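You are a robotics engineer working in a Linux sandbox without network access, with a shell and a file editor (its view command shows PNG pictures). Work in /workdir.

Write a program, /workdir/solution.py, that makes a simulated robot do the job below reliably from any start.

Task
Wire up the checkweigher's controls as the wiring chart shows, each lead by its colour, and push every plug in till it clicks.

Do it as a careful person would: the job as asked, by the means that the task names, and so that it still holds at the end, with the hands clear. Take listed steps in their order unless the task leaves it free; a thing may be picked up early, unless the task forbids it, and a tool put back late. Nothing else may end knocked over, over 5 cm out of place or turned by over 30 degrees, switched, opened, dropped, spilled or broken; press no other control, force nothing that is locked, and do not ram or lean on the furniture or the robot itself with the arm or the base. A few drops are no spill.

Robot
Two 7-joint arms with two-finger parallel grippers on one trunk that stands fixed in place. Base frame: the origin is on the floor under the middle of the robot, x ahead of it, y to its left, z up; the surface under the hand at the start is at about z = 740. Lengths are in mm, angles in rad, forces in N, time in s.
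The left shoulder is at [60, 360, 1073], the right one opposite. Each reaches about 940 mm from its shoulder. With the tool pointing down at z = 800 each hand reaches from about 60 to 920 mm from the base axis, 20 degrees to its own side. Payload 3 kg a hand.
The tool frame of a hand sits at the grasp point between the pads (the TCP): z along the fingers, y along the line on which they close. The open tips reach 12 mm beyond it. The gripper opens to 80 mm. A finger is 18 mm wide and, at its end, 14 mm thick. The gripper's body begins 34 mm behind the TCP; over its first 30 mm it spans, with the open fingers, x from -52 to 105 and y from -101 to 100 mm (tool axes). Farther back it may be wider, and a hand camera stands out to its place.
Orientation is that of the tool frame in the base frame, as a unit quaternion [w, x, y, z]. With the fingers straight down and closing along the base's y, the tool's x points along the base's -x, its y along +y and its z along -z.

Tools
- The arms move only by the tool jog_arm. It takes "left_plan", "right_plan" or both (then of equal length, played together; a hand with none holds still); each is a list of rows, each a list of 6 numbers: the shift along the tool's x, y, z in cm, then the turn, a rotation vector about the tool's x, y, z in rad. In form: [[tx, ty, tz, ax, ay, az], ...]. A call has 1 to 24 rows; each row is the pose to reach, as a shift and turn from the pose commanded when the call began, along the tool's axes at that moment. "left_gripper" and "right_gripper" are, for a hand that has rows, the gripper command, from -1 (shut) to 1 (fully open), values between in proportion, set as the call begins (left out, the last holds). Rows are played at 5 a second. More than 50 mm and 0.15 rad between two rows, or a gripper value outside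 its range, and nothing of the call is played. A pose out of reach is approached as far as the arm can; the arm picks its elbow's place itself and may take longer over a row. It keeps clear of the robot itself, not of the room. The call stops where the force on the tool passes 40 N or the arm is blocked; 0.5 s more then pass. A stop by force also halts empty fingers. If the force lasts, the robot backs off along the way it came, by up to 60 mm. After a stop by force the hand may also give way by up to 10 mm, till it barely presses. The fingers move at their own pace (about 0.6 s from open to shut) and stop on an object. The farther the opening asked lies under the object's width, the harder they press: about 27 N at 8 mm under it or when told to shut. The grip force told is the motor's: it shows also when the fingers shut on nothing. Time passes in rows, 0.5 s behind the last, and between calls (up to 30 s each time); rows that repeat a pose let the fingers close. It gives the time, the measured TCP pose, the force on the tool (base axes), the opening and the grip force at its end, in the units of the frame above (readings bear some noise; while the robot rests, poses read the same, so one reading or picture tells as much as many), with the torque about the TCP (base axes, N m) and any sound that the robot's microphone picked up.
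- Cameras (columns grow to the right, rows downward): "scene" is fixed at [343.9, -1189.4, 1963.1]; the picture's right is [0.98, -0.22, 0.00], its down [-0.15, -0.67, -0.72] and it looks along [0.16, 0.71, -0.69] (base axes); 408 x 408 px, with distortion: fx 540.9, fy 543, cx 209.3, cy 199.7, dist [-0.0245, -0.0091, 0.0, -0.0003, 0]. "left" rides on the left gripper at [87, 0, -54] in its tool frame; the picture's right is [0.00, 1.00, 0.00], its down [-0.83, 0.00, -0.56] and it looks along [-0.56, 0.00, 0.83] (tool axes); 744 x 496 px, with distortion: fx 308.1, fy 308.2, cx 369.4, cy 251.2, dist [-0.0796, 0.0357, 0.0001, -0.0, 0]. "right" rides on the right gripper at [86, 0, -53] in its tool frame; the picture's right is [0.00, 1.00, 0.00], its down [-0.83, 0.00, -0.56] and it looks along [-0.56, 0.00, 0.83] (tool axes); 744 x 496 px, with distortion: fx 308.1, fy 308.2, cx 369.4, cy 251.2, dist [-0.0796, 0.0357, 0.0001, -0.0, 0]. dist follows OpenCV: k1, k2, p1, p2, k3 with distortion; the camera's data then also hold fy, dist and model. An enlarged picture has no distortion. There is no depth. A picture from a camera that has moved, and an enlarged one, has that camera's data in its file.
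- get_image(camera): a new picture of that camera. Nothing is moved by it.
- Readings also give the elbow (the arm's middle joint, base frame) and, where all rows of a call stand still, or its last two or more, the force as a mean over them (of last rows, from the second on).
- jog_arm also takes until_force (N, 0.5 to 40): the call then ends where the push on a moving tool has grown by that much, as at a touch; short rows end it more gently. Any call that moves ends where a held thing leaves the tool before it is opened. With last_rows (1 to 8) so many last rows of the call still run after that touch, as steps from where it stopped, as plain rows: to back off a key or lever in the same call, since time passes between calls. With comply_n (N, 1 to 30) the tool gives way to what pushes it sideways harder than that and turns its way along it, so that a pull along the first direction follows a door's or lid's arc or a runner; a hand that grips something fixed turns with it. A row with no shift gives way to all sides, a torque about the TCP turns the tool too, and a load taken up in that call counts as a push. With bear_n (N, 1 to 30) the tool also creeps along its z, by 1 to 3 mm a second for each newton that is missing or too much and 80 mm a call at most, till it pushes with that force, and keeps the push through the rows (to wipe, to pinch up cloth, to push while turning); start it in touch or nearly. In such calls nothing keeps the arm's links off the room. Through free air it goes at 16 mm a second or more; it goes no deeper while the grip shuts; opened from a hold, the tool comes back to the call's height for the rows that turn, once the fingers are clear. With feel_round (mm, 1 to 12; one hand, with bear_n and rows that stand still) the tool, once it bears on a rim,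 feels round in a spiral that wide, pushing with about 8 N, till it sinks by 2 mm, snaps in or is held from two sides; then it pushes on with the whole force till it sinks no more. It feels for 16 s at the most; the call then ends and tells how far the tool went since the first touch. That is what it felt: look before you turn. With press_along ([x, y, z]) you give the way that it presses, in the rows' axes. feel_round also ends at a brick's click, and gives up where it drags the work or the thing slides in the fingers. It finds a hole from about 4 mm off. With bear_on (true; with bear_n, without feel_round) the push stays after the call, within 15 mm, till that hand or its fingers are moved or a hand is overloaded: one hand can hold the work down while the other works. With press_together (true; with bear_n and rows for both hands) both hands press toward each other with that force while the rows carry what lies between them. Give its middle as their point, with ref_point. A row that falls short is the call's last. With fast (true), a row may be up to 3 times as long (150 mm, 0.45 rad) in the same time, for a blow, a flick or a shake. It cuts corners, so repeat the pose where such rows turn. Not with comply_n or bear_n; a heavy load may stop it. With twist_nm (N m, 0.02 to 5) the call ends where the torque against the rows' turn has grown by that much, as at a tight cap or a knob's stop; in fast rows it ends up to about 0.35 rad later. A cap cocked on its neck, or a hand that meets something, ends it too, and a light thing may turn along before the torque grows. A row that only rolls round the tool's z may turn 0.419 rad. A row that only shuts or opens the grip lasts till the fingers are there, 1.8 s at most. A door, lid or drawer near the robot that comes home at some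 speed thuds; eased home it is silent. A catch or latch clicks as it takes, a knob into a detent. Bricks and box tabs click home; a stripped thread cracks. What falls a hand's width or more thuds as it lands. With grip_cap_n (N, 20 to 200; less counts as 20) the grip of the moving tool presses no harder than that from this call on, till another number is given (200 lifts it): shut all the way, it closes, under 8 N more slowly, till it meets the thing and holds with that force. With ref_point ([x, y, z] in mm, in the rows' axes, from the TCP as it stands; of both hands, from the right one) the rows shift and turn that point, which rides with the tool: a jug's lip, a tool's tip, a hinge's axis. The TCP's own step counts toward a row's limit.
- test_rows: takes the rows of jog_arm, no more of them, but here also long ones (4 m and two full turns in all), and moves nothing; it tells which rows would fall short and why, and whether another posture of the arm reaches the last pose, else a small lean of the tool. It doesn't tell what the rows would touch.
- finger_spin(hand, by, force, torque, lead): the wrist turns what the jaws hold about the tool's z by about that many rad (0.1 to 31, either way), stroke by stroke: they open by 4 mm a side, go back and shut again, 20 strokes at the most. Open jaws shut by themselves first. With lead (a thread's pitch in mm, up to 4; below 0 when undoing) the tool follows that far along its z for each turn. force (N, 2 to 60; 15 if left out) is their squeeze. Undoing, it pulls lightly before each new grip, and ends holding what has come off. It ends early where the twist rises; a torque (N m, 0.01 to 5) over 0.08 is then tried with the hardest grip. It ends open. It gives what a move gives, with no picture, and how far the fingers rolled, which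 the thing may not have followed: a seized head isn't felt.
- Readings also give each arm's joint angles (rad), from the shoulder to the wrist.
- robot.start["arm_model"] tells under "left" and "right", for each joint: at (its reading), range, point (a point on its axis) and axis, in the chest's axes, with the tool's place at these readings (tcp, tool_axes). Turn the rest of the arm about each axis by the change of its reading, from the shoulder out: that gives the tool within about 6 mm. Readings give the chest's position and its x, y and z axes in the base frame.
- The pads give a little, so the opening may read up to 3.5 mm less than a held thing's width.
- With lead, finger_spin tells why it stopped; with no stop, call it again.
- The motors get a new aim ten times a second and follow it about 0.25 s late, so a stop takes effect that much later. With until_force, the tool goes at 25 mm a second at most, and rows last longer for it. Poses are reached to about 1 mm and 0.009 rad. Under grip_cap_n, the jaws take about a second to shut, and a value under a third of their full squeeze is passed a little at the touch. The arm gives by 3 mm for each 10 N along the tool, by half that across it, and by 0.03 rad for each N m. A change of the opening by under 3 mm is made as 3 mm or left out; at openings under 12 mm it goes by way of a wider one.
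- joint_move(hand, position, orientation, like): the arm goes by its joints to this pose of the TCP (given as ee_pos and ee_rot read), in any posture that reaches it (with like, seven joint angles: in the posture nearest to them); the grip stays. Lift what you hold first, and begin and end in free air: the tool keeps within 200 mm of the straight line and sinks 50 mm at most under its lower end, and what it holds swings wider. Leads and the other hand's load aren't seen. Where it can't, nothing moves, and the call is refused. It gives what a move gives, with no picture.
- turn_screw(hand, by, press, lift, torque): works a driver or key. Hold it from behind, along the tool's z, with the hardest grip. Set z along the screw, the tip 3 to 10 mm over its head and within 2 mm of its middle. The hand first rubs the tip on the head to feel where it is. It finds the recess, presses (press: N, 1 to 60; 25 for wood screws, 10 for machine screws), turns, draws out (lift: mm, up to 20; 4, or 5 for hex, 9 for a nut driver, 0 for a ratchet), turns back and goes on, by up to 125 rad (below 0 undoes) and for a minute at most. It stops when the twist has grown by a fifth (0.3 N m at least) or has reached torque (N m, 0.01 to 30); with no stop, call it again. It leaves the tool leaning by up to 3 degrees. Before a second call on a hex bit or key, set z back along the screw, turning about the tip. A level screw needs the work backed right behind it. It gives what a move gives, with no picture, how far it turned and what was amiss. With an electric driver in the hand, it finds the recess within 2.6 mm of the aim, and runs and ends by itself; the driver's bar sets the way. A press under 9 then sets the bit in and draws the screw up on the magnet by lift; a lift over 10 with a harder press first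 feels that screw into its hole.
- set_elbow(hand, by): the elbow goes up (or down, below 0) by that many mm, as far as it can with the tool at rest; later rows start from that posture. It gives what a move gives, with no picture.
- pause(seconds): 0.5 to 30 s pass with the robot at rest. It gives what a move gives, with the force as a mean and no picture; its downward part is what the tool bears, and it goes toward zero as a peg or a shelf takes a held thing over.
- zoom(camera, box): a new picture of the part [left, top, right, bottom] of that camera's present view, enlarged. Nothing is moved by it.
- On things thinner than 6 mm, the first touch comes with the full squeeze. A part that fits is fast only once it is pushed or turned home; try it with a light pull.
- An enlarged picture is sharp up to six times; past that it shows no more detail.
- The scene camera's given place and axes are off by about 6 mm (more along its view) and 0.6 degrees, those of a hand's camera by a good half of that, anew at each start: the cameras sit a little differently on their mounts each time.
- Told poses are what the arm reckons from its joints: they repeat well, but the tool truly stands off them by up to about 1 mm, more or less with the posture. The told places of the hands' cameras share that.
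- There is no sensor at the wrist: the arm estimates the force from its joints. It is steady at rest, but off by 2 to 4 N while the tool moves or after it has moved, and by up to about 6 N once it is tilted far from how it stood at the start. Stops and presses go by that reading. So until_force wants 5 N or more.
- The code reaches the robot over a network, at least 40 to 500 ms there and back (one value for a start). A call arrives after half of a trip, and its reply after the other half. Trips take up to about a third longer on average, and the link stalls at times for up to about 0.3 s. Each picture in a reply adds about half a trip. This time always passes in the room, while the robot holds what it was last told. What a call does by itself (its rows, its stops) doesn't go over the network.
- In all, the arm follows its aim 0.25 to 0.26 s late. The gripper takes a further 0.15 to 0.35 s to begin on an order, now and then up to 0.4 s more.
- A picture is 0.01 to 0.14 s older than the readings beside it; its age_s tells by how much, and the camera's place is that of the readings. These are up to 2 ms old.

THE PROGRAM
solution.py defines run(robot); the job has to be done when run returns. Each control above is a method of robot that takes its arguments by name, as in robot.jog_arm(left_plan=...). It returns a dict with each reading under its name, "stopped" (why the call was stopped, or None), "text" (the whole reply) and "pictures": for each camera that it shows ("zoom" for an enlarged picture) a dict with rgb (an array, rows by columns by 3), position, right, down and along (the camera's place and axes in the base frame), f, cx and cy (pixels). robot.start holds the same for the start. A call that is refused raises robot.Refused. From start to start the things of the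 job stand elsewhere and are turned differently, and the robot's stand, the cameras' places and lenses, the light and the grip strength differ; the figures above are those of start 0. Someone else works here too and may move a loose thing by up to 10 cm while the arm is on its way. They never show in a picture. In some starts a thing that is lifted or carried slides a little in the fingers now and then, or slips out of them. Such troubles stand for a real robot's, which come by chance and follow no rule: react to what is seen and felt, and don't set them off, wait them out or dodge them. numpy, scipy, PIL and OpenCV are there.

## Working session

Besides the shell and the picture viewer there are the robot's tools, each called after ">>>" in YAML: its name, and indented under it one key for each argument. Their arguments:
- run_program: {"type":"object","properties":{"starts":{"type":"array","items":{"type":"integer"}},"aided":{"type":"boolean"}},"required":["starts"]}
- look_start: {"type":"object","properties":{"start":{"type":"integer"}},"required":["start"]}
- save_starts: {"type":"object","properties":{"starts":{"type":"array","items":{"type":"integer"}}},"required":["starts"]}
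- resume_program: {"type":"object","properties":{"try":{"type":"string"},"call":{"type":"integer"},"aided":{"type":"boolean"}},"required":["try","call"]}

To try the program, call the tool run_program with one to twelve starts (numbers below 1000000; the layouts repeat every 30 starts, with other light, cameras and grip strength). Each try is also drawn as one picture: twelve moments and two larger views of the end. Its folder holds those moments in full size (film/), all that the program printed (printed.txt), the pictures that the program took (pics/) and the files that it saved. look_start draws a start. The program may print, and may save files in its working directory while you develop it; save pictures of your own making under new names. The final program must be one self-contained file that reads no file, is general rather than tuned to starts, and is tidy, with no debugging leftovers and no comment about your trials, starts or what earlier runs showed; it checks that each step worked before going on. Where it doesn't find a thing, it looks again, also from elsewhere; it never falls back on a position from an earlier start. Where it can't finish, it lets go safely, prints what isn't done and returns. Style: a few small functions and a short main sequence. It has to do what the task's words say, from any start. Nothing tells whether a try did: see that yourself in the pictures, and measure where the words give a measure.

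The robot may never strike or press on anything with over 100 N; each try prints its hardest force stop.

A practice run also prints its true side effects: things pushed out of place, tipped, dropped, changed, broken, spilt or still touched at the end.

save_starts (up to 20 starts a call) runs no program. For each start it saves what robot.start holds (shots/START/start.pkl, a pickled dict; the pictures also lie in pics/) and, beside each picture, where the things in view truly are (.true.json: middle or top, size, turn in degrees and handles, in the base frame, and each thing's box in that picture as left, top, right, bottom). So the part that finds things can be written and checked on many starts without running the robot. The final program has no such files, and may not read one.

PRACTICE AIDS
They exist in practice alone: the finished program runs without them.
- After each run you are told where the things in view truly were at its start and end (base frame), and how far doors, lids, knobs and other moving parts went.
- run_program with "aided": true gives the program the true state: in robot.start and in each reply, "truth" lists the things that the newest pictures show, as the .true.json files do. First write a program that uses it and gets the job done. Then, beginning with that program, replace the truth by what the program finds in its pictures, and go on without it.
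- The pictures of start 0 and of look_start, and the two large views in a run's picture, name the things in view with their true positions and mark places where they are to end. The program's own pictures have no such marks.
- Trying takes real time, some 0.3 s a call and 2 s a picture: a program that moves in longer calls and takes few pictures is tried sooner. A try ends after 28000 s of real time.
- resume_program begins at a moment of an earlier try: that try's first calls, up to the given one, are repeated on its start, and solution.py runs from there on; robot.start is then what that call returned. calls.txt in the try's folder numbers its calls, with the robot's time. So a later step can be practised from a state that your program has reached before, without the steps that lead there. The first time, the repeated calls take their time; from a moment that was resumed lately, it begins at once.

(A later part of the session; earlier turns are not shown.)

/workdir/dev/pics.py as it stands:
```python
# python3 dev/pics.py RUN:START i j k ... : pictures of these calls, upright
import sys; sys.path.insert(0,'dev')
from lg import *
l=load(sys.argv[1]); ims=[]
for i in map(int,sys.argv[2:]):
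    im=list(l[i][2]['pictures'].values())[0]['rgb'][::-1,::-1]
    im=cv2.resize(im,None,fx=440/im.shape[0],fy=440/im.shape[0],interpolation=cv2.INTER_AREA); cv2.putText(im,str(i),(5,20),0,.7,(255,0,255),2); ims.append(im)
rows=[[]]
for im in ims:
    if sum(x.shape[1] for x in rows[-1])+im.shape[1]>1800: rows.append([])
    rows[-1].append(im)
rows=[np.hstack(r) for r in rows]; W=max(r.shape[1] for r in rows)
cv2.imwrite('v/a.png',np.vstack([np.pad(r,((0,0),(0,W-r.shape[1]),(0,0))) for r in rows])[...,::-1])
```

>>> run_program:
  starts: [26,29,56,59,86,89,20,54,55,58,51,52]
  aided: true

```text
start 26: the program ran to its end; ended at 800 s after 463 calls; force stops 0; side effects: none; picture: runs/027_start26/film.png
truly, at the start (base frame, mm): green lead middle [431.0, 112.0, 743.0]; green plug middle [544.0, 178.0, 747.0], turned -79.0 degrees; green plug middle [561.0, 96.0, 747.0], turned -79.0 degrees; yellow lead middle [408.0, 270.0, 743.0]; yellow plug middle [529.0, 320.0, 747.0], turned -86.0 degrees; yellow plug middle [534.0, 236.0, 747.0], turned -86.0 degrees; red lead middle [406.0, -136.0, 744.0]; red plug middle [520.0, -71.0, 747.0], turned -78.0 degrees; red plug middle [536.0, -154.0, 747.0], turned -80.0 degrees; blue lead middle [460.0, 2.0, 743.0]; blue plug middle [582.0, 50.0, 747.0], turned -87.0 degrees; blue plug middle [586.0, -34.0, 747.0], turned -87.0 degrees; black lead middle [395.0, -231.0, 744.0]; black plug middle [518.0, -222.0, 747.0], turned -105.0 degrees; black plug middle [511.0, -303.0, 747.0], turned -105.0 degrees; wiring chart middle [869.0, 27.0, 873.0], turned -88.0 degrees
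truly, at the end (base frame, mm): green lead middle [523.0, 160.0, 758.0]; green plug middle [645.0, 215.0, 780.0], turned -90.0 degrees; green plug middle [645.0, 114.0, 780.0], turned -90.0 degrees; yellow lead middle [535.0, 194.0, 763.0]; yellow plug middle [645.0, 315.0, 780.0], turned -90.0 degrees; yellow plug middle [645.0, 72.0, 780.0], turned -90.0 degrees; red lead middle [557.0, -108.0, 759.0]; red plug middle [645.0, -240.0, 780.0], turned -89.0 degrees; blue lead middle [524.0, -81.0, 760.0]; blue plug middle [645.0, -12.0, 780.0], turned -90.0 degrees; blue plug middle [645.0, -150.0, 780.0], turned -90.0 degrees; black lead middle [542.0, -237.0, 752.0]; black plug middle [610.0, -278.0, 747.0], turned -173.0 degrees; black plug middle [645.0, -325.0, 780.0], turned -90.0 degrees
Not done: the black lead is not plugged into port 5.

start 29: the program ran to its end; ended at 534 s after 339 calls; force stops 0; side effects: none; picture: runs/027_start29/film.png
truly, at the start (base frame, mm): green lead middle [447.0, 153.0, 743.0]; green plug middle [577.0, 171.0, 747.0], turned -101.0 degrees; green plug middle [561.0, 88.0, 747.0], turned -101.0 degrees; yellow lead middle [493.0, 280.0, 743.0]; yellow plug middle [622.0, 302.0, 747.0], turned -99.0 degrees; yellow plug middle [609.0, 219.0, 747.0], turned -99.0 degrees; red lead middle [446.0, -108.0, 743.0]; red plug middle [571.0, -88.0, 747.0], turned -97.0 degrees; red plug middle [567.0, -163.0, 747.0], turned -99.0 degrees; blue lead middle [490.0, 1.0, 743.0]; blue plug middle [613.0, 48.0, 747.0], turned -89.0 degrees; blue plug middle [616.0, -36.0, 747.0], turned -87.0 degrees; black lead middle [506.0, -224.0, 743.0]; black plug middle [635.0, -197.0, 747.0], turned -97.0 degrees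; black plug middle [624.0, -281.0, 747.0], turned -97.0 degrees
truly, at the end (base frame, mm): green lead middle [573.0, 163.0, 758.0]; green plug middle [695.0, 215.0, 780.0], turned -90.0 degrees; green plug middle [695.0, 114.0, 780.0], turned -90.0 degrees; yellow lead middle [585.0, 194.0, 760.0]; yellow plug middle [695.0, 315.0, 780.0], turned -90.0 degrees; yellow plug middle [695.0, 72.0, 779.0], turned -90.0 degrees; red plug middle [694.0, -240.0, 780.0], turned -90.0 degrees; blue lead middle [575.0, -90.0, 759.0]; blue plug middle [695.0, -12.0, 780.0], turned -90.0 degrees; black lead middle [592.0, -189.0, 760.0]; black plug middle [695.0, -325.0, 780.0], turned -90.0 degrees

start 56: the program ran to its end; ended at 937 s after 466 calls; force stops 0; side effects: none; picture: runs/027_start56/film.png
truly, at the start (base frame, mm): green lead middle [431.0, 112.0, 743.0]; green plug middle [544.0, 178.0, 747.0], turned -78.0 degrees; green plug middle [561.0, 96.0, 747.0], turned -78.0 degrees; yellow lead middle [408.0, 270.0, 743.0]; yellow plug middle [529.0, 320.0, 747.0], turned -86.0 degrees; yellow plug middle [534.0, 236.0, 747.0], turned -86.0 degrees; red lead middle [406.0, -136.0, 744.0]; red plug middle [520.0, -71.0, 747.0], turned -78.0 degrees; red plug middle [536.0, -154.0, 747.0], turned -80.0 degrees; blue lead middle [460.0, 2.0, 743.0]; blue plug middle [582.0, 50.0, 747.0], turned -87.0 degrees; blue plug middle [586.0, -34.0, 747.0], turned -87.0 degrees; black lead middle [395.0, -230.0, 744.0]; black plug middle [518.0, -222.0, 747.0], turned -105.0 degrees; black plug middle [511.0, -302.0, 747.0], turned -105.0 degrees; wiring chart middle [869.0, 27.0, 873.0], turned -88.0 degrees
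truly, at the end (base frame, mm): green lead middle [523.0, 161.0, 758.0]; green plug middle [644.0, 215.0, 779.0], turned -90.0 degrees; green plug middle [645.0, 114.0, 780.0], turned -90.0 degrees; yellow lead middle [535.0, 194.0, 763.0]; yellow plug middle [645.0, 315.0, 780.0], turned -90.0 degrees; yellow plug middle [645.0, 72.0, 780.0], turned -90.0 degrees; red lead middle [561.0, -116.0, 760.0]; red plug middle [645.0, 30.0, 780.0], turned -90.0 degrees; red plug middle [645.0, -240.0, 780.0], turned -90.0 degrees; blue lead middle [524.0, -82.0, 759.0]; blue plug middle [645.0, -12.0, 780.0], turned -90.0 degrees; blue plug middle [645.0, -150.0, 780.0], turned -90.0 degrees; black lead middle [539.0, -237.0, 752.0]; black plug middle [613.0, -278.0, 747.0], turned -158.0 degrees; black plug middle [645.0, -325.0, 780.0], turned -90.0 degrees
Not done: the black lead is not plugged into port 5.

start 59: the program ran to its end; ended at 630 s after 342 calls; force stops 0; side effects: none; picture: runs/027_start59/film.png
truly, at the start (base frame, mm): green lead middle [447.0, 153.0, 743.0]; green plug middle [577.0, 171.0, 747.0], turned -101.0 degrees; green plug middle [561.0, 88.0, 747.0], turned -101.0 degrees; yellow lead middle [493.0, 279.0, 743.0]; yellow plug middle [622.0, 301.0, 747.0], turned -99.0 degrees; yellow plug middle [609.0, 218.0, 747.0], turned -99.0 degrees; red lead middle [446.0, -108.0, 743.0]; red plug middle [571.0, -88.0, 747.0], turned -97.0 degrees; red plug middle [567.0, -163.0, 747.0], turned -99.0 degrees; blue lead middle [490.0, 1.0, 743.0]; blue plug middle [613.0, 48.0, 747.0], turned -89.0 degrees; blue plug middle [616.0, -36.0, 747.0], turned -87.0 degrees; black lead middle [506.0, -224.0, 743.0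]; black plug middle [635.0, -198.0, 747.0], turned -97.0 degrees; black plug middle [624.0, -281.0, 747.0], turned -97.0 degrees
truly, at the end (base frame, mm): green lead middle [573.0, 162.0, 759.0]; green plug middle [695.0, 215.0, 780.0], turned -90.0 degrees; green plug middle [695.0, 114.0, 780.0], turned -90.0 degrees; yellow lead middle [585.0, 194.0, 760.0]; yellow plug middle [695.0, 315.0, 780.0], turned -90.0 degrees; yellow plug middle [695.0, 72.0, 780.0], turned -90.0 degrees; red lead middle [594.0, -101.0, 760.0]; red plug middle [695.0, 30.0, 780.0], turned -90.0 degrees; red plug middle [695.0, -240.0, 780.0], turned -90.0 degrees; blue lead middle [575.0, -89.0, 758.0]; blue plug middle [694.0, -13.0, 780.0], turned -88.0 degrees; black lead middle [591.0, -190.0, 763.0]; black plug middle [695.0, -325.0, 780.0], turned -90.0 degrees

start 86: the program ran to its end; ended at 452 s after 272 calls; force stops 0; side effects: none; picture: runs/027_start86/film.png
truly, at the start (base frame, mm): green lead middle [431.0, 112.0, 743.0]; green plug middle [544.0, 178.0, 747.0], turned -79.0 degrees; green plug middle [561.0, 96.0, 747.0], turned -79.0 degrees; yellow lead middle [408.0, 270.0, 743.0]; yellow plug middle [529.0, 320.0, 747.0], turned -86.0 degrees; yellow plug middle [534.0, 236.0, 747.0], turned -86.0 degrees; red lead middle [406.0, -136.0, 744.0]; red plug middle [520.0, -71.0, 747.0], turned -78.0 degrees; red plug middle [536.0, -154.0, 747.0], turned -80.0 degrees; blue lead middle [460.0, 2.0, 743.0]; blue plug middle [582.0, 50.0, 747.0], turned -87.0 degrees; blue plug middle [586.0, -34.0, 747.0], turned -87.0 degrees; black lead middle [395.0, -231.0, 744.0]; black plug middle [518.0, -222.0, 747.0], turned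 -105.0 degrees; black plug middle [511.0, -303.0, 747.0], turned -105.0 degrees; wiring chart middle [869.0, 27.0, 873.0], turned -88.0 degrees
truly, at the end (base frame, mm): green lead middle [523.0, 160.0, 758.0]; green plug middle [645.0, 215.0, 780.0], turned -90.0 degrees; green plug middle [645.0, 114.0, 780.0], turned -90.0 degrees; yellow lead middle [535.0, 194.0, 763.0]; yellow plug middle [645.0, 315.0, 780.0], turned -90.0 degrees; yellow plug middle [645.0, 72.0, 780.0], turned -90.0 degrees; red lead middle [541.0, -102.0, 761.0]; red plug middle [645.0, 30.0, 780.0], turned -90.0 degrees; red plug middle [645.0, -240.0, 779.0], turned -90.0 degrees; blue lead middle [525.0, -73.0, 757.0]; blue plug middle [645.0, -12.0, 780.0], turned -90.0 degrees; blue plug middle [645.0, -150.0, 780.0], turned -90.0 degrees; black lead middle [541.0, -190.0, 760.0]; black plug middle [645.0, -54.0, 780.0], turned -90.0 degrees; black plug middle [645.0, -325.0, 780.0], turned -90.0 degrees

start 89: the program ran to its end; ended at 752 s after 432 calls; force stops 0; side effects: none; picture: runs/027_start89/film.png
truly, at the start (base frame, mm): green lead middle [447.0, 153.0, 743.0]; green plug middle [577.0, 171.0, 747.0], turned -101.0 degrees; green plug middle [561.0, 88.0, 747.0], turned -101.0 degrees; yellow lead middle [493.0, 279.0, 743.0]; yellow plug middle [622.0, 301.0, 747.0], turned -99.0 degrees; yellow plug middle [609.0, 218.0, 747.0], turned -99.0 degrees; red lead middle [446.0, -108.0, 743.0]; red plug middle [571.0, -88.0, 747.0], turned -97.0 degrees; red plug middle [567.0, -163.0, 747.0], turned -99.0 degrees; blue lead middle [490.0, 1.0, 743.0]; blue plug middle [613.0, 48.0, 747.0], turned -89.0 degrees; blue plug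 middle [616.0, -36.0, 747.0], turned -87.0 degrees; black lead middle [506.0, -224.0, 743.0]; black plug middle [635.0, -198.0, 747.0], turned -97.0 degrees; black plug middle [624.0, -281.0, 747.0], turned -97.0 degrees
truly, at the end (base frame, mm): green lead middle [573.0, 161.0, 758.0]; green plug middle [695.0, 114.0, 780.0], turned -90.0 degrees; yellow lead middle [585.0, 194.0, 763.0]; yellow plug middle [695.0, 315.0, 780.0], turned -90.0 degrees; yellow plug middle [695.0, 72.0, 779.0], turned -90.0 degrees; red lead middle [591.0, -106.0, 760.0]; red plug middle [695.0, 30.0, 779.0], turned -90.0 degrees; red plug middle [695.0, -240.0, 779.0], turned -91.0 degrees; blue lead middle [575.0, -87.0, 759.0]; blue plug middle [695.0, -12.0, 780.0], turned -90.0 degrees; black lead middle [590.0, -267.0, 772.0]; black plug middle [676.0, -205.0, 762.0], turned -124.0 degrees; black plug middle [695.0, -325.0, 780.0], turned -90.0 degrees
Not done: the black lead is not plugged into port 5.

start 20: the program ran to its end; ended at 552 s after 283 calls; force stops 0; side effects: none; picture: runs/027_start20/film.png
truly, at the start (base frame, mm): green lead middle [423.0, 224.0, 743.0]; green plug middle [554.0, 205.0, 747.0], turned -114.0 degrees; green plug middle [515.0, 131.0, 748.0], turned -117.0 degrees; yellow lead middle [387.0, 396.0, 746.0]; yellow plug middle [473.0, 439.0, 748.0], turned 134.0 degrees; yellow plug middle [521.0, 388.0, 747.0], turned 77.0 degrees; red lead middle [425.0, -60.0, 743.0]; red plug middle [537.0, 8.0, 747.0], turned -77.0 degrees; red plug middle [555.0, -74.0, 747.0], turned -77.0 degrees; blue lead middle [459.0, 103.0, 743.0]; blue plug middle [581.0, 134.0, 747.0], turned -90.0 degrees; blue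 plug middle [581.0, 50.0, 747.0], turned -90.0 degrees; black lead middle [418.0, -183.0, 743.0]; black plug middle [540.0, -136.0, 747.0], turned -88.0 degrees; black plug middle [543.0, -220.0, 747.0], turned -88.0 degrees
truly, at the end (base frame, mm): green lead middle [522.0, 268.0, 761.0]; green plug middle [645.0, 315.0, 780.0], turned -90.0 degrees; green plug middle [645.0, 214.0, 780.0], turned -90.0 degrees; yellow lead middle [538.0, 298.0, 768.0]; yellow plug middle [645.0, 415.0, 780.0], turned -91.0 degrees; yellow plug middle [645.0, 172.0, 780.0], turned 90.0 degrees; red lead middle [541.0, -5.0, 759.0]; red plug middle [644.0, 130.0, 779.0], turned -90.0 degrees; red plug middle [645.0, -140.0, 780.0], turned -90.0 degrees; blue lead middle [527.0, 29.0, 757.0]; blue plug middle [645.0, 88.0, 780.0], turned -90.0 degrees; blue plug middle [645.0, -50.0, 780.0], turned -90.0 degrees; black lead middle [541.0, -89.0, 762.0]; black plug middle [645.0, 46.0, 780.0], turned -90.0 degrees; black plug middle [645.0, -225.0, 780.0], turned -90.0 degrees

start 54: the program ran to its end; ended at 465 s after 269 calls; force stops 0; side effects: none; picture: runs/027_start54/film.png
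truly, at the start (base frame, mm): green lead middle [499.0, 172.0, 744.0]; green plug middle [609.0, 233.0, 747.0], turned -79.0 degrees; green plug middle [632.0, 154.0, 747.0], turned -80.0 degrees; yellow lead middle [448.0, 375.0, 743.0]; yellow plug middle [577.0, 350.0, 747.0], turned -119.0 degrees; yellow plug middle [536.0, 277.0, 747.0], turned -119.0 degrees; red lead middle [503.0, -78.0, 743.0]; red plug middle [630.0, -46.0, 747.0], turned -94.0 degrees; red plug middle [624.0, -130.0, 747.0], turned -94.0 degrees; blue lead middle [478.0, 117.0, 744.0]; blue plug middle [612.0, 104.0, 748.0], turned -111.0 degrees; blue plug middle [571.0, 28.0, 747.0], turned -115.0 degrees; black lead middle [423.0, -193.0, 743.0]; black plug middle [498.0, -85.0, 748.0], turned -53.0 degrees; black plug middle [548.0, -152.0, 747.0], turned -53.0 degrees
truly, at the end (base frame, mm): green lead middle [604.0, 154.0, 762.0]; green plug middle [695.0, 265.0, 779.0], turned -89.0 degrees; green plug middle [695.0, 164.0, 780.0], turned -90.0 degrees; yellow lead middle [585.0, 244.0, 759.0]; yellow plug middle [695.0, 365.0, 780.0], turned -90.0 degrees; yellow plug middle [695.0, 122.0, 780.0], turned -90.0 degrees; red lead middle [595.0, -71.0, 760.0]; red plug middle [695.0, 80.0, 780.0], turned -89.0 degrees; red plug middle [695.0, -190.0, 780.0], turned -90.0 degrees; blue lead middle [582.0, -3.0, 759.0]; blue plug middle [695.0, 38.0, 780.0], turned -90.0 degrees; blue plug middle [695.0, -100.0, 780.0], turned -90.0 degrees; black lead middle [596.0, -125.0, 761.0]; black plug middle [695.0, -4.0, 780.0], turned -90.0 degrees; black plug middle [695.0, -275.0, 780.0], turned -90.0 degrees

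start 55: the program ran to its end; ended at 451 s after 279 calls; force stops 0; side effects: none; picture: runs/027_start55/film.png
truly, at the start (base frame, mm): green lead middle [546.0, 191.0, 743.0]; green plug middle [677.0, 187.0, 747.0], turned -110.0 degrees; green plug middle [648.0, 109.0, 747.0], turned -110.0 degrees; yellow lead middle [526.0, 303.0, 743.0]; yellow plug middle [656.0, 317.0, 747.0], turned -103.0 degrees; yellow plug middle [638.0, 235.0, 747.0], turned -103.0 degrees; red lead middle [551.0, 6.0, 743.0]; red plug middle [698.0, 8.0, 747.0], turned -103.0 degrees; red plug middle [641.0, -67.0, 747.0], turned -99.0 degrees; blue lead middle [543.0, 23.0, 744.0]; blue plug middle [668.0, 59.0, 747.0], turned -91.0 degrees; blue plug middle [666.0, -25.0, 747.0], turned -97.0 degrees; black lead middle [444.0, -130.0, 741.0]; black plug middle [574.0, -135.0, 747.0], turned -110.0 degrees; black plug middle [546.0, -213.0, 747.0], turned -110.0 degrees
truly, at the end (base frame, mm): green lead middle [623.0, 161.0, 758.0]; green plug middle [745.0, 215.0, 780.0], turned -90.0 degrees; green plug middle [745.0, 114.0, 780.0], turned -90.0 degrees; yellow lead middle [635.0, 194.0, 763.0]; yellow plug middle [745.0, 315.0, 780.0], turned -90.0 degrees; yellow plug middle [745.0, 72.0, 780.0], turned -90.0 degrees; red lead middle [641.0, -103.0, 762.0]; red plug middle [745.0, 30.0, 780.0], turned -90.0 degrees; red plug middle [745.0, -240.0, 780.0], turned -90.0 degrees; blue lead middle [624.0, -83.0, 759.0]; blue plug middle [745.0, -12.0, 780.0], turned -90.0 degrees; black lead middle [641.0, -187.0, 764.0]; black plug middle [745.0, -325.0, 780.0], turned -90.0 degrees

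start 58: the program ran to its end; ended at 1440 s after 833 calls; force stops 0; side effects: none; picture: runs/027_start58/film.png
truly, at the start (base frame, mm): green lead middle [524.0, 150.0, 744.0]; green plug middle [644.0, 186.0, 747.0], turned -94.0 degrees; green plug middle [652.0, 108.0, 747.0], turned -92.0 degrees; yellow lead middle [496.0, 221.0, 744.0]; yellow plug middle [583.0, 320.0, 747.0], turned -60.0 degrees; yellow plug middle [625.0, 246.0, 747.0], turned -61.0 degrees; red lead middle [467.0, -107.0, 743.0]; red plug middle [549.0, -6.0, 748.0], turned -55.0 degrees; red plug middle [596.0, -75.0, 747.0], turned -62.0 degrees; blue lead middle [546.0, -1.0, 743.0]; blue plug middle [671.0, 39.0, 747.0], turned -91.0 degrees; blue plug middle [670.0, -45.0, 747.0], turned -91.0 degrees; black lead middle [543.0, -129.0, 744.0]; black plug middle [675.0, -134.0, 747.0], turned -109.0 degrees; black plug middle [643.0, -211.0, 747.0], turned -111.0 degrees
truly, at the end (base frame, mm): green lead middle [640.0, 196.0, 754.0]; green plug middle [745.0, 215.0, 779.0], turned -90.0 degrees; green plug middle [745.0, 114.0, 780.0], turned -90.0 degrees; yellow lead middle [635.0, 194.0, 762.0]; yellow plug middle [745.0, 315.0, 780.0], turned -90.0 degrees; yellow plug middle [745.0, 72.0, 780.0], turned -90.0 degrees; red lead middle [661.0, -91.0, 760.0]; red plug middle [745.0, 30.0, 780.0], turned -89.0 degrees; red plug middle [720.0, -242.0, 751.0], turned -169.0 degrees; blue lead middle [642.0, -91.0, 762.0]; blue plug middle [745.0, -12.0, 780.0], turned -90.0 degrees; blue plug middle [745.0, -150.0, 779.0], turned -90.0 degrees; black lead middle [653.0, -188.0, 765.0]; black plug middle [745.0, -54.0, 780.0], turned -90.0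 degrees; black plug middle [745.0, -324.0, 780.0], turned -91.0 degrees
Not done: the red lead is not plugged into belt encoder.

start 51: the program ran to its end; ended at 592 s after 322 calls; force stops 0; side effects: none; picture: runs/027_start51/film.png
truly, at the start (base frame, mm): green lead middle [379.0, 149.0, 743.0]; green plug middle [510.0, 153.0, 747.0], turned -107.0 degrees; green plug middle [486.0, 73.0, 747.0], turned -107.0 degrees; yellow lead middle [376.0, 307.0, 743.0]; yellow plug middle [498.0, 355.0, 747.0], turned -87.0 degrees; yellow plug middle [502.0, 272.0, 747.0], turned -87.0 degrees; red lead middle [418.0, -113.0, 743.0]; red plug middle [504.0, -23.0, 747.0], turned -55.0 degrees; red plug middle [553.0, -91.0, 747.0], turned -55.0 degrees; blue lead middle [454.0, 38.0, 744.0]; blue plug middle [569.0, 93.0, 747.0], turned -81.0 degrees; blue plug middle [581.0, 10.0, 747.0], turned -81.0 degrees; black lead middle [381.0, -213.0, 743.0]; black plug middle [492.0, -142.0, 747.0], turned -76.0 degrees; black plug middle [512.0, -223.0, 747.0], turned -76.0 degrees; wiring chart middle [871.0, 2.0, 873.0], turned -89.0 degrees
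truly, at the end (base frame, mm): green lead middle [524.0, 213.0, 758.0]; green plug middle [645.0, 265.0, 780.0], turned -90.0 degrees; green plug middle [645.0, 164.0, 780.0], turned -90.0 degrees; yellow lead middle [536.0, 245.0, 759.0]; yellow plug middle [645.0, 365.0, 780.0], turned -90.0 degrees; yellow plug middle [645.0, 122.0, 780.0], turned -90.0 degrees; red lead middle [542.0, -50.0, 761.0]; red plug middle [645.0, 80.0, 780.0], turned -89.0 degrees; red plug middle [645.0, -190.0, 780.0], turned -90.0 degrees; blue lead middle [526.0, -24.0, 759.0]; blue plug middle [645.0, 38.0, 779.0], turned -90.0 degrees; blue plug middle [645.0, -100.0, 780.0], turned -90.0 degrees; black lead middle [542.0, -139.0, 759.0]; black plug middle [645.0, -4.0, 780.0], turned -90.0 degrees; black plug middle [645.0, -275.0, 780.0], turned -90.0 degrees

start 52: the program ran to its end; ended at 529 s after 265 calls; force stops 0; side effects: none; picture: runs/027_start52/film.png
truly, at the start (base frame, mm): green lead middle [441.0, 155.0, 743.0]; green plug middle [571.0, 133.0, 747.0], turned -118.0 degrees; green plug middle [530.0, 60.0, 747.0], turned -118.0 degrees; yellow lead middle [415.0, 220.0, 745.0]; yellow plug middle [538.0, 269.0, 747.0], turned -87.0 degrees; yellow plug middle [541.0, 186.0, 748.0], turned -89.0 degrees; red lead middle [386.0, -115.0, 744.0]; red plug middle [506.0, -64.0, 747.0], turned -85.0 degrees; red plug middle [514.0, -146.0, 747.0], turned -89.0 degrees; blue lead middle [453.0, -134.0, 743.0]; blue plug middle [575.0, -84.0, 747.0], turned -86.0 degrees; blue plug middle [580.0, -168.0, 747.0], turned -86.0 degrees; black lead middle [400.0, -282.0, 743.0]; black plug middle [532.0, -285.0, 747.0], turned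 -110.0 degrees; black plug middle [503.0, -364.0, 747.0], turned -110.0 degrees; wiring chart middle [884.0, -55.0, 873.0], turned -87.0 degrees
truly, at the end (base frame, mm): green lead middle [523.0, 110.0, 758.0]; green plug middle [645.0, 165.0, 780.0], turned -90.0 degrees; green plug middle [645.0, 64.0, 780.0], turned -90.0 degrees; yellow lead middle [535.0, 144.0, 763.0]; yellow plug middle [645.0, 265.0, 780.0], turned -90.0 degrees; yellow plug middle [645.0, 22.0, 780.0], turned -90.0 degrees; red lead middle [540.0, -153.0, 764.0]; red plug middle [645.0, -20.0, 780.0], turned -90.0 degrees; red plug middle [645.0, -290.0, 780.0], turned -90.0 degrees; blue lead middle [524.0, -132.0, 758.0]; blue plug middle [645.0, -62.0, 780.0], turned -90.0 degrees; black lead middle [540.0, -240.0, 765.0]; black plug middle [645.0, -375.0, 780.0], turned -90.0 degrees
```

```bash
cd /workdir && python3 dev/sm.py 27 | awk 'BEGIN{n=0} /^=====/{n=0} {n++; if (n<=32) print}' | cut -c1-170
```

```text
===== 027_start20 #281 
#104   held [-1.9 0.4 2.0] -3.29 0.58 13.40 green  < green port 1 left >
#138   close [-165.9 294.7] 67.84 0.59  < yellow photo eye left >
#171   held [-2.7 -1.7 -0.6] 0.50 0.54 13.40 red  < red belt encoder right >
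#247  check warning beacon [-2.2 -1.4 0.0] -0.27 0.43 black  <  >
#251    ! pushed again warning beacon 2.22 True -0.66 [-23.8 0.7 7.8] 13.40  < black port 5 right >
#256  check belt encoder [-1.2 -1.5 0.0] -0.53 0.46 red  <  >
#260    ! pushed again belt encoder 1.16 True 0.09 [-21.6 1.3 6.3] 13.40  < black port 5 right >
#269  check port 5 [1.0 -0.0 0.0] 0.11 0.36 black  <  >
#277  check port 1 [1.0 0.1 0.0] -0.09 0.46 green  <  >
===== 027_start26 #461 Not done: the black lead is not plugged into port 5.

#226   close [-94.6 -281.8] -67.80 0.51  < black port 5 right >
#228    ! [] stopped in row 10 (right hand): the force on the tool changed by as much as was asked; the commanded pose now lies on the row's line, as   < black port 5 rig
#228   grasp [1.3 -0.5 12.9] 39.40 [1.0 -0.6 1.7]  < black port 5 right >
#238    ! [] stopped in row 13 (right hand): the force on the tool changed by as much as was asked; the commanded pose now lies on the row's line, as   < black port 5 rig
#238   grasp [3.3 -2.1 14.2] 34.30 [-1.2 -0.5 1.2]  < black port 5 right >
#249    ! [] stopped in row 3 (right hand): the force on the tool changed by as much as was asked; the commanded pose now lies on the row's line, as f  < black port 5 rig
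#250   grasp [-0.4 -0.5 5.1] 0.00 [-0.6 1.3 -0.5]  < black port 5 right >
#262   grasp [0.5 -0.7 1.7] 3.10 [-1.7 0.5 4.5]  < black port 5 right >
#270   close [-52.1 -301.6] -82.30 0.50  < black port 5 right >
#276   close [-52.4 -301.9] -82.50 0.52  < black port 5 right >
#282   close [-52.0 -301.8] -82.17 0.48  < black port 5 right >
#286  check belt encoder [-0.8 0.5 0.0] -1.92 0.44 red  <  >
#290    ! pushed again belt encoder 0.79 True 2.14 [-20.4 1.2 3.8] 13.30  < black port 5 right >
#297  check port 5 [0.3 -1.6 0.0] -1.39 0.10 black  <  >
#299  check port 5 [4.8 -1.4 0.0] -2.89 0.14 black  <  >
#321   close [-50.6 -302.2] -82.21 0.49  < black port 5 right >
#327   close [-50.5 -302.1] -82.13 0.51  < black port 5 right >
#333   close [-51.3 -302.2] -82.52 0.52  < black port 5 right >
#339   close [-50.7 -302.1] -82.29 0.50  < black port 5 right >
#345   close [-50.6 -302.2] -82.08 0.49  < black port 5 right >
#351   close [-50.9 -302.7] -82.61 0.51  < black port 5 right >
#357   close [-50.8 -302.1] -82.08 0.50  < black port 5 right >
#363   close [-50.9 -302.2] -82.24 0.50  < black port 5 right >
#371  check port 5 [2.4 -1.1 0.0] -1.99 0.10 black  <  >
#373  check port 5 [5.1 1.3 0.0] 2.92 0.14 black  <  >
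#395   close [-50.8 -302.1] -82.17 0.50  < black port 5 right >
#401   close [-50.6 -302.0] -82.28 0.50  < black port 5 right >
#407   close [-51.2 -302.4] -82.70 0.53  < black port 5 right >
#413   close [-50.9 -302.3] -82.08 0.50  < black port 5 right >
#419   close [-50.6 -302.1] -82.28 0.50  < black port 5 right >
===== 027_start29 #337 
#167   grasp [0.2 -0.4 0.0] 0.00 [1.8 -0.2 1.8]  < red belt encoder right >
#170    ! ['heard: pop']    < red belt encoder right >
#249   held [0.3 0.6 -0.5] 3.85 0.49 13.30 black  < black port 5 right >
#261  check reject valve [1.2 -1.5 0.0] -0.81 0.21 black  <  >
#263  check reject valve [-3.1 3.1 0.0] 3.25 0.19 black  <  >
#266    ! pushed again reject valve 0 False 0.18 [0.3 0.3 1.3] 0.00  < black port 5 right >
#277    ! pushed again port 4 0.31 True 0.51 [-19.2 -5.0 4.7] 13.60  < black port 5 right >
#300   close [-117.4 -238.0] -56.70 0.49  < blue reject valve right >
#319  check belt encoder [-0.8 -0.2 0.0] -0.76 0.47 red  <  >
===== 027_start51 #320 
#95   close [-172.5 -22.4] -59.45 0.54  < green port 1 left >
#123    ! steep route [0.887, 0.337, -0.654, 2.522, 2.435, 0.089, -2.07]  < yellow photo eye left >
#141    ! [] stopped in row 3 (left hand): the force on the tool changed by as much as was asked; the commanded pose now lies on the row's line, as fa  < yellow port 2 le
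#142   grasp [-0.4 -0.0 3.6] 4.20 [0.7 0.5 4.1]  < yellow port 2 left >
#156    ! steep route [0.654, 0.34, -0.297, 2.431, 1.728, 0.222, -1.976]  < yellow port 2 left >
#159   held [-3.8 -0.0 0.3] 1.47 0.57 13.60 yellow  < yellow port 2 left >
#178   grasp [-1.1 0.3 3.5] 13.40 [-1.1 -1.3 8.3]  < red belt encoder right >
#183   held [0.1 -0.3 -3.7] -2.29 0.51 13.20 red  < red belt encoder right >
#186    ! [] stopped in row 5 (right hand): the force on the tool changed by as much as was asked; the commanded pose now lies on the row's line, as f  < red belt encoder
#218   close [-152.4 -101.9] 55.36 0.52  < red port 3 left >
#241  seen black [-162.7 -158.6] -17.54 0.28 0.31  <  >
#244  seen black [-173.2 -164.8] 29.86 0.25 0.28  <  >
#256    ! steep route [1.084, 0.387, -0.572, 2.442, 2.29, 0.066, -1.911]  < black warning beacon right >
#275   grasp [0.1 -0.4 0.2] 4.80 [-3.8 0.3 4.2]  < black port 5 right >
===== 027_start52 #263 
#165    ! [] stopped in row 3 (right hand): the force on the tool changed by as much as was asked; the commanded pose now lies on the row's line, as f  < red port 3 right
#166   grasp [0.2 -0.5 3.0] 13.20 [0.5 -1.9 2.1]  < red port 3 right >
#171   held [0.4 -0.7 -2.8] 3.45 0.60 13.00 red  < red port 3 right >
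#208    ! [] stopped in row 3 (right hand): the force on the tool changed by as much as was asked; the commanded pose now lies on the row's line, as f  < black warning be
#223  seen black [-103.1 -247.1] 17.99 0.73 0.30  <  >
===== 027_start54 #267 
#74   close [-74.8 75.6] 65.43 0.52  < green port 1 left >
#82   sight 24.00 None [0.0 0.1 -0.4] [-0.094, 0.569, 0.291, 2.084, -1.262, 0.213, 1.328]  < green port 1 left >
#85   held [4.1 0.3 -0.6] 4.04 0.49 13.60 green  < green port 1 left >
#127   sight -24.00 None [-0.0 -0.2 0.2] [0.127, 0.504, -0.01, 2.286, 0.487, -0.096, -0.379]  < yellow photo eye left >
#148    ! steep route [0.155, 0.291, 0.094, 2.482, 1.508, 0.227, -2.105]  < yellow port 2 left >
#218   held [-3.7 -0.3 -0.7] 0.67 0.49 13.60 black  < black port 5 right >
===== 027_start55 #277 
#208    ! [] stopped in row 3 (right hand): the force on the tool changed by as much as was asked; the commanded pose now lies on the row's line, as f  < black port 5 rig
#209   grasp [-0.9 2.0 8.9] 0.00 [-6.0 0.5 13.9]  < black port 5 right >
#240   close [-205.0 -256.5] -66.87 0.62  < black warning beacon right >
===== 027_start56 #464 Not done: the black lead is not plugged into port 5.

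#22 cal right [658.6 31.0 779.7] 0.04 [3.387, 2.976, -2.351, -0.004, -0.0, 0.004] 20 1.00  <  >
#234   close [-92.5 -280.4] -66.35 0.54  < black port 5 right >
#237    ! [] stopped in row 3 (right hand): the force on the tool changed by as much as was asked; the commanded pose now lies on the row's line, as f  < black port 5 rig
#238   grasp [-0.1 -0.8 3.2] 0.00 [0.1 1.3 2.9]  < black port 5 right >
#246   close [-62.6 -289.6] -58.85 0.51  < black port 5 right >
#249    ! [] stopped in row 3 (right hand): the force on the tool changed by as much as was asked; the commanded pose now lies on the row's line, as f  < black port 5 rig
#250   grasp [1.0 0.5 3.5] 3.40 [3.3 2.9 2.0]  < black port 5 right >
#258   close [-47.6 -306.0] -67.56 0.56  < black port 5 right >
#264   close [-47.5 -306.0] -67.50 0.52  < black port 5 right >
#270   close [-47.6 -306.1] -67.69 0.47  < black port 5 right >
#276   close [-47.6 -306.3] -68.10 0.56  < black port 5 right >
#282   close [-47.6 -306.2] -67.55 0.54  < black port 5 right >
#290    ! pushed again belt encoder 0.67 True 0.75 [-20.3 -1.2 6.6] 13.40  < black port 5 right >
#297  check port 5 [-5.3 -0.6 0.0] -0.45 0.09 black  <  >
#299  check port 5 [5.9 -0.7 0.0] -3.81 0.14 black  <  >
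#321   close [-47.8 -303.1] -67.16 0.52  < black port 5 right >
#327   close [-48.0 -303.2] -67.33 0.49  < black port 5 right >
#333   close [-48.2 -302.9] -67.54 0.53  < black port 5 right >
#339   close [-48.2 -303.2] -68.21 0.52  < black port 5 right >
#345   close [-47.9 -302.8] -67.75 0.49  < black port 5 right >
#351   close [-48.0 -303.1] -67.60 0.53  < black port 5 right >
#357   close [-47.8 -302.9] -66.98 0.53  < black port 5 right >
#363  seen black [-48.0 -303.0] -66.71 0.78 0.37  <  >
#366   close [-48.0 -302.8] -67.37 0.50  < black port 5 right >
#374  check port 5 [2.2 -1.1 0.0] -1.81 0.08 black  <  >
#376  check port 5 [5.7 2.4 0.0] 1.32 0.13 black  <  >
#398   close [-47.8 -303.0] -67.08 0.52  < black port 5 right >
#404   close [-48.0 -303.1] -67.79 0.49  < black port 5 right >
#410   close [-48.0 -303.2] -67.83 0.52  < black port 5 right >
#416   close [-47.9 -302.9] -67.00 0.52  < black port 5 right >
===== 027_start58 #831 Not done: the red lead is not plugged into belt encoder.

#140    ! [] stopped in row 7 (left hand): the force on the tool changed by as much as was asked; the commanded pose now lies on the row's line, as fa  < yellow port 2 le
#140   grasp [6.2 5.4 13.3] 23.00 [-0.8 2.4 1.1]  < yellow port 2 left >
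#150    ! [] stopped in row 13 (left hand): the force on the tool changed by as much as was asked; the commanded pose now lies on the row's line, as f  < yellow port 2 le
#150   grasp [0.3 0.4 13.6] 22.70 [-0.1 1.1 2.1]  < yellow port 2 left >
#160    ! [] stopped in row 17 (left hand): the force on the tool changed by as much as was asked; the commanded pose now lies on the row's line, as f  < yellow port 2 le
#161   grasp [-2.3 0.7 13.2] 0.00 [-5.7 1.9 7.6]  < yellow port 2 left >
#202   held [-4.1 0.5 0.2] -0.33 0.54 13.20 red  < red port 3 right >
#223   held [-4.2 -0.3 -0.9] 3.74 0.36 13.50 red  < red belt encoder right >
#226   push [12.9 -0.8 -0.2] [-14.1 -0.1 5.8] 13.50   < red belt encoder right >
#227   push [13.3 -0.8 -0.4] [-27.0 -0.9 8.6] 13.50   < red belt encoder right >
#231   held [-1.7 0.4 0.1] -2.98 0.36 13.50 red  < red belt encoder right >
#234   push [14.1 0.2 -1.2] [-6.1 2.6 1.6] 13.50   < red belt encoder right >
#235   push [15.8 0.2 -1.4] [-14.9 1.1 2.9] 13.50   < red belt encoder right >
#239   held [-0.1 0.3 -0.0] -2.66 0.36 13.20 red  < red belt encoder right >
#242   push [14.3 0.0 -1.0] [-4.1 1.9 -1.1] 13.20   < red belt encoder right >
#243   push [16.8 -0.2 -1.1] [-11.2 0.2 1.3] 13.20   < red belt encoder right >
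#247   held [0.1 0.8 0.2] -3.31 0.35 13.20 red  < red belt encoder right >
#249   before [-3.7 -0.2 -1.8] [0.9 3.2 1.1]  < red belt encoder right >
#250   push [15.0 0.4 -1.3] [-6.1 1.6 3.0] 13.20   < red belt encoder right >
#251   push [16.8 0.5 -1.2] [-12.3 1.5 4.1] 13.20   < red belt encoder right >
#272   held [1.4 0.6 2.4] -6.63 0.45 13.50 red  < red belt encoder right >
#289   grasp [-0.2 -0.5 0.7] 4.30 [-1.7 1.3 4.6]  < black warning beacon right >
#325    ! [] stopped in row 5 (right hand): the force on the tool changed by as much as was asked; the commanded pose now lies on the row's line, as f  < black port 5 rig
#325   grasp [-3.0 -3.3 12.5] 39.70 [-1.7 -2.4 1.0]  < black port 5 right >
#336    ! [] stopped in row 4 (right hand): the force on the tool changed by as much as was asked; the commanded pose now lies on the row's line, as f  < black port 5 rig
#337   grasp [-4.6 1.7 8.3] 13.00 [-6.0 -2.2 7.3]  < black port 5 right >
#340    ! ['heard: pop']    < black port 5 right >
#361   held [-6.8 0.4 3.1] -7.47 0.39 13.50 black  < black port 5 right >
#369  seen black [-80.9 -135.1] 0.72 0.56 0.34  <  >
#381   held [-2.3 0.6 5.1] -14.57 0.30 13.50 black  < black port 5 right >
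===== 027_start59 #340 
#167   grasp [0.1 -0.0 -0.2] 0.00 [1.2 -0.6 1.6]  < red belt encoder right >
#170    ! ['heard: pop']    < red belt encoder right >
#179    ! [] stopped in row 3 (right hand): the force on the tool changed by as much as was asked; the commanded pose now lies on the row's line, as f  < red belt encoder
#180   grasp [0.0 -0.2 3.0] 13.30 [0.5 -1.5 4.4]  < red belt encoder right >
#185   held [-0.7 -0.3 -2.9] 0.80 0.56 13.30 red  < red belt encoder right >
#237  seen black [-74.6 -247.6] 9.12 0.30 0.35  <  >
#266    ! pushed again belt encoder -0.08 True -0.08 [-21.1 -3.2 5.1] 13.30  < black port 5 right >
#271  check reject valve [0.3 -1.2 0.0] -1.44 0.20 black  <  >
#273  check reject valve [5.6 -1.1 0.0] -2.62 0.22 black  <  >
#276    ! pushed again reject valve 0 False -0.41 [1.6 -0.1 0.5] 0.00  < black port 5 right >
===== 027_start86 #270 
#226   close [-92.1 -287.9] -66.97 0.53  < black port 5 right >
#235   held [3.6 0.3 2.4] -3.55 0.55 13.30 black  < black port 5 right >
#238   push [7.6 0.5 -0.4] [-31.0 -4.3 4.4] 13.30 heard: snap  < black port 5 right >
#245  check belt encoder [-0.9 1.1 0.0] -2.34 0.45 red  <  >
#249    ! pushed again belt encoder 0.85 True 0.49 [-20.9 0.1 5.3] 12.90  < black port 5 right >
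===== 027_start89 #430 Not done: the black lead is not plugged into port 5.

#141    ! [] stopped in row 3 (left hand): the force on the tool changed by as much as was asked; the commanded pose now lies on the row's line, as fa  < yellow port 2 le
#142   grasp [-0.6 0.1 2.8] 13.00 [-0.6 -2.4 2.7]  < yellow port 2 left >
#147   held [-1.0 0.2 -2.3] 0.01 0.59 13.00 yellow  < yellow port 2 left >
#167   grasp [-0.7 -0.5 0.1] 0.00 [0.0 -0.6 0.8]  < red belt encoder right >
#170    ! ['heard: pop']    < red belt encoder right >
#184   sight 24.00 None [0.0 0.1 0.6] [-0.819, 0.937, 1.052, 2.098, -1.731, 0.696, 1.367]  < red belt encoder right >
#186   sight -24.00 None [0.0 0.1 0.6] [-0.92, 0.92, 1.045, 2.128, -1.737, 0.646, 1.302]  < red belt encoder right >
#190   push [5.8 1.6 -0.9] [-34.7 -5.6 2.3] 13.50 heard: snap  < red belt encoder right >
#207   sight -24.00 [-0.0 -1.1 2.7] [0.0 0.1 0.6] [-0.293, 1.089, 1.042, 1.766, -1.651, 0.92, 1.513]  < red port 3 right >
#218  seen black [-85.8 -239.6] -23.09 0.26 0.28  <  >
#223  seen black [-86.9 -232.3] -28.35 0.29 0.30  <  >
#242   push [6.6 0.5 0.4] [-31.2 -4.3 4.4] 13.30 heard: snap  < black warning beacon right >
#259  check belt encoder [-2.7 1.0 0.0] -0.39 0.39 red  <  >
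#263    ! pushed again belt encoder 2.72 True 1.06 [-27.1 -5.7 5.7] 13.30  < black warning beacon right >
#268  check reject valve [3.9 -0.9 0.0] -0.72 0.21 black  <  >
#270  check reject valve [3.6 -0.7 0.0] -1.19 0.23 black  <  >
#273    ! pushed again reject valve 0 False -0.64 [0.4 -1.8 1.1] 0.00  < black warning beacon right >
#278  check port 5 [4.9 1.9 0.0] 3.63 0.10 black  <  >
#280  check port 5 [2.4 -0.6 0.0] -2.38 0.15 black  <  >
#282  check port 4 [-2.4 -0.7 0.0] 2.69 0.44 blue  <  >
#286    ! pushed again port 4 2.39 False -1.33 [-24.0 -9.8 7.1] 13.10  < black warning beacon right >
#309  seen blue [-22.3 -39.0] 5.73 0.26 0.19  <  >
#325    ! [] stopped in row 3 (right hand): the force on the tool changed by as much as was asked; the commanded pose now lies on the row's line, as f  < blue reject valv
#330   sight 24.00 [0.0 1.3 -2.1] [-0.0 -1.1 2.8] [0.298, 0.581, 0.01, 2.047, -0.963, 0.166, 1.236]  < blue reject valve right >
#356  seen black [-186.4 -288.3] -38.13 0.31 0.27  <  >
#366  check belt encoder [-0.9 0.6 0.0] -1.12 0.40 red  <  >
#370  check port 5 [-6.5 -0.6 0.0] -1.22 0.08 black  <  >
#372  check port 5 [4.3 -0.3 0.0] -3.77 0.14 black  <  >
#374  check port 4 [-1.5 1.2 0.0] -0.41 0.47 blue  <  >
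#378    ! pushed again port 4 1.52 True -0.30 [-25.2 -6.9 7.6] 13.30  < blue reject valve right >
```

```bash
cd /workdir && sed -n '/^#15[0-9] /,/^#190 /p' runs/027_start29/dbg.txt | cut -c1-150 | head -20; python3 dev/lg.py 27:29 160 171 red | cut -c1-330; python3 dev/pics.py 27:29 157 161 162 172
```

```text
#150   push [8.7 0.5 -1.0] [-23.3 4.8 5.0] 13.30 heard: snap
#158  seen red [-147.6 -193.5] -5.92 0.93 0.54
#159  seen red [-144.0 -117.4] -7.88 0.92 0.48
#159 red belt encoder right
#162   close [-147.6 -193.2] -5.58 0.54
#162   entry 40 51 covered 310.95 -> 2.36
#167   grasp [0.2 -0.4 0.0] 0.00 [1.8 -0.2 1.8]
#170    ! ['heard: pop']  
#172  seen red [-143.9 -117.6] -8.08 0.94 0.51
#173  seen red [-187.1 -205.0] -11.65 0.45 0.49
#173 red belt encoder right
#176   close [-187.4 -205.2] -12.04 0.51
#176   entry 40 21 covered 208.44 -> 15.17
#180   grasp [-0.0 -0.3 -0.3] 13.60 [2.5 -0.4 0.8]
#184   sight 24.00 [0.0 0.0 0.3] [-0.0 -0.1 -0.2] [-0.661, 0.778, 0.864, 2.082, -1.6, 0.52, 1.372]
#185   held [-0.7 0.5 0.2] 0.49 0.56 13.60 red
#187   before [-4.0 0.5 0.3] [1.8 -1.0 1.2]
#188   push [8.1 0.4 -0.1] [-22.4 -3.9 5.3] 13.60 heard: snap
#194  seen red [-121.8 -103.0] 29.01 0.98 0.45
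#194 red port 3 right
160 263.6 6 {'right_gripper': 1.0} [576.8, -165.2, 877.3] [0.3, 1.3, 0.7] 80.0  [] [([571.0, -88.0, 747.0], -97.0, 90), ([567.0, -164.0, 747.0], -96.0, 90)]
161 get_image {'camera': 'right'}
162 zoom {'camera': 'right', 'box': [304, 110, 438, 243]}
163 267.8 7 {'right_gripper': np.float64(-0.42500000000000004)} [605.5, -116.4, 785.1] [2.4, -1.2, 0.0] 23.0  [] [([571.0, -88.0, 747.0], -97.0, 90), ([567.0, -164.0, 747.0], -96.0, 90)]
164 273.1 24 {'until_force': 7} [584.9, -165.0, 758.0] [2.7, -0.5, 0.2] 23.0  [] [([571.0, -88.0, 747.0], -97.0, 90), ([554.0, -179.0, 747.0], -101.0, 90)]
165 274.9 6 {'until_force': 7} [560.4, -163.6, 758.3] [4.0, 1.1, 1.8] 23.0  [] [([571.0, -88.0, 747.0], -97.0, 90), ([530.0, -176.0, 748.0], -103.0, 89)]
166 275.6 1 {'until_force': 7} [560.8, -163.0, 756.0] [2.5, -0.2, 2.7] 23.0  [] [([571.0, -88.0, 747.0], -97.0, 90), ([529.0, -177.0, 749.0], -100.0, 84)]
167 277.0 2 {'right_gripper': -1.0} [560.8, -163.1, 755.9] [1.8, -0.2, 1.8] 0.0  [] [([571.0, -88.0, 747.0], -97.0, 90), ([529.0, -175.0, 747.0], -99.0, 90)]
168 278.2 2 {'right_gripper': np.float64(-0.42500000000000004)} [560.9, -163.0, 756.0] [2.8, 0.7, 1.7] 23.0  [] [([571.0, -88.0, 747.0], -97.0, 90), ([529.0, -178.0, 747.0], -103.0, 90)]
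169 279.7 5 {} [527.9, -159.1, 832.2] [11.9, 4.0, -1.6] 22.3  [] [([571.0, -88.0, 747.0], -97.0, 90), ([527.0, -178.0, 747.0], -103.0, 90)]
170 281.7 7 {'right_gripper': 1.0} [520.2, -105.3, 929.8] [2.2, -0.3, 1.4] 79.8  ['heard: pop'] [([571.0, -88.0, 747.0], -97.0, 90), ([527.0, -176.0, 747.0], -102.0, 90)]
171 get_image {'camera': 'right'}
```

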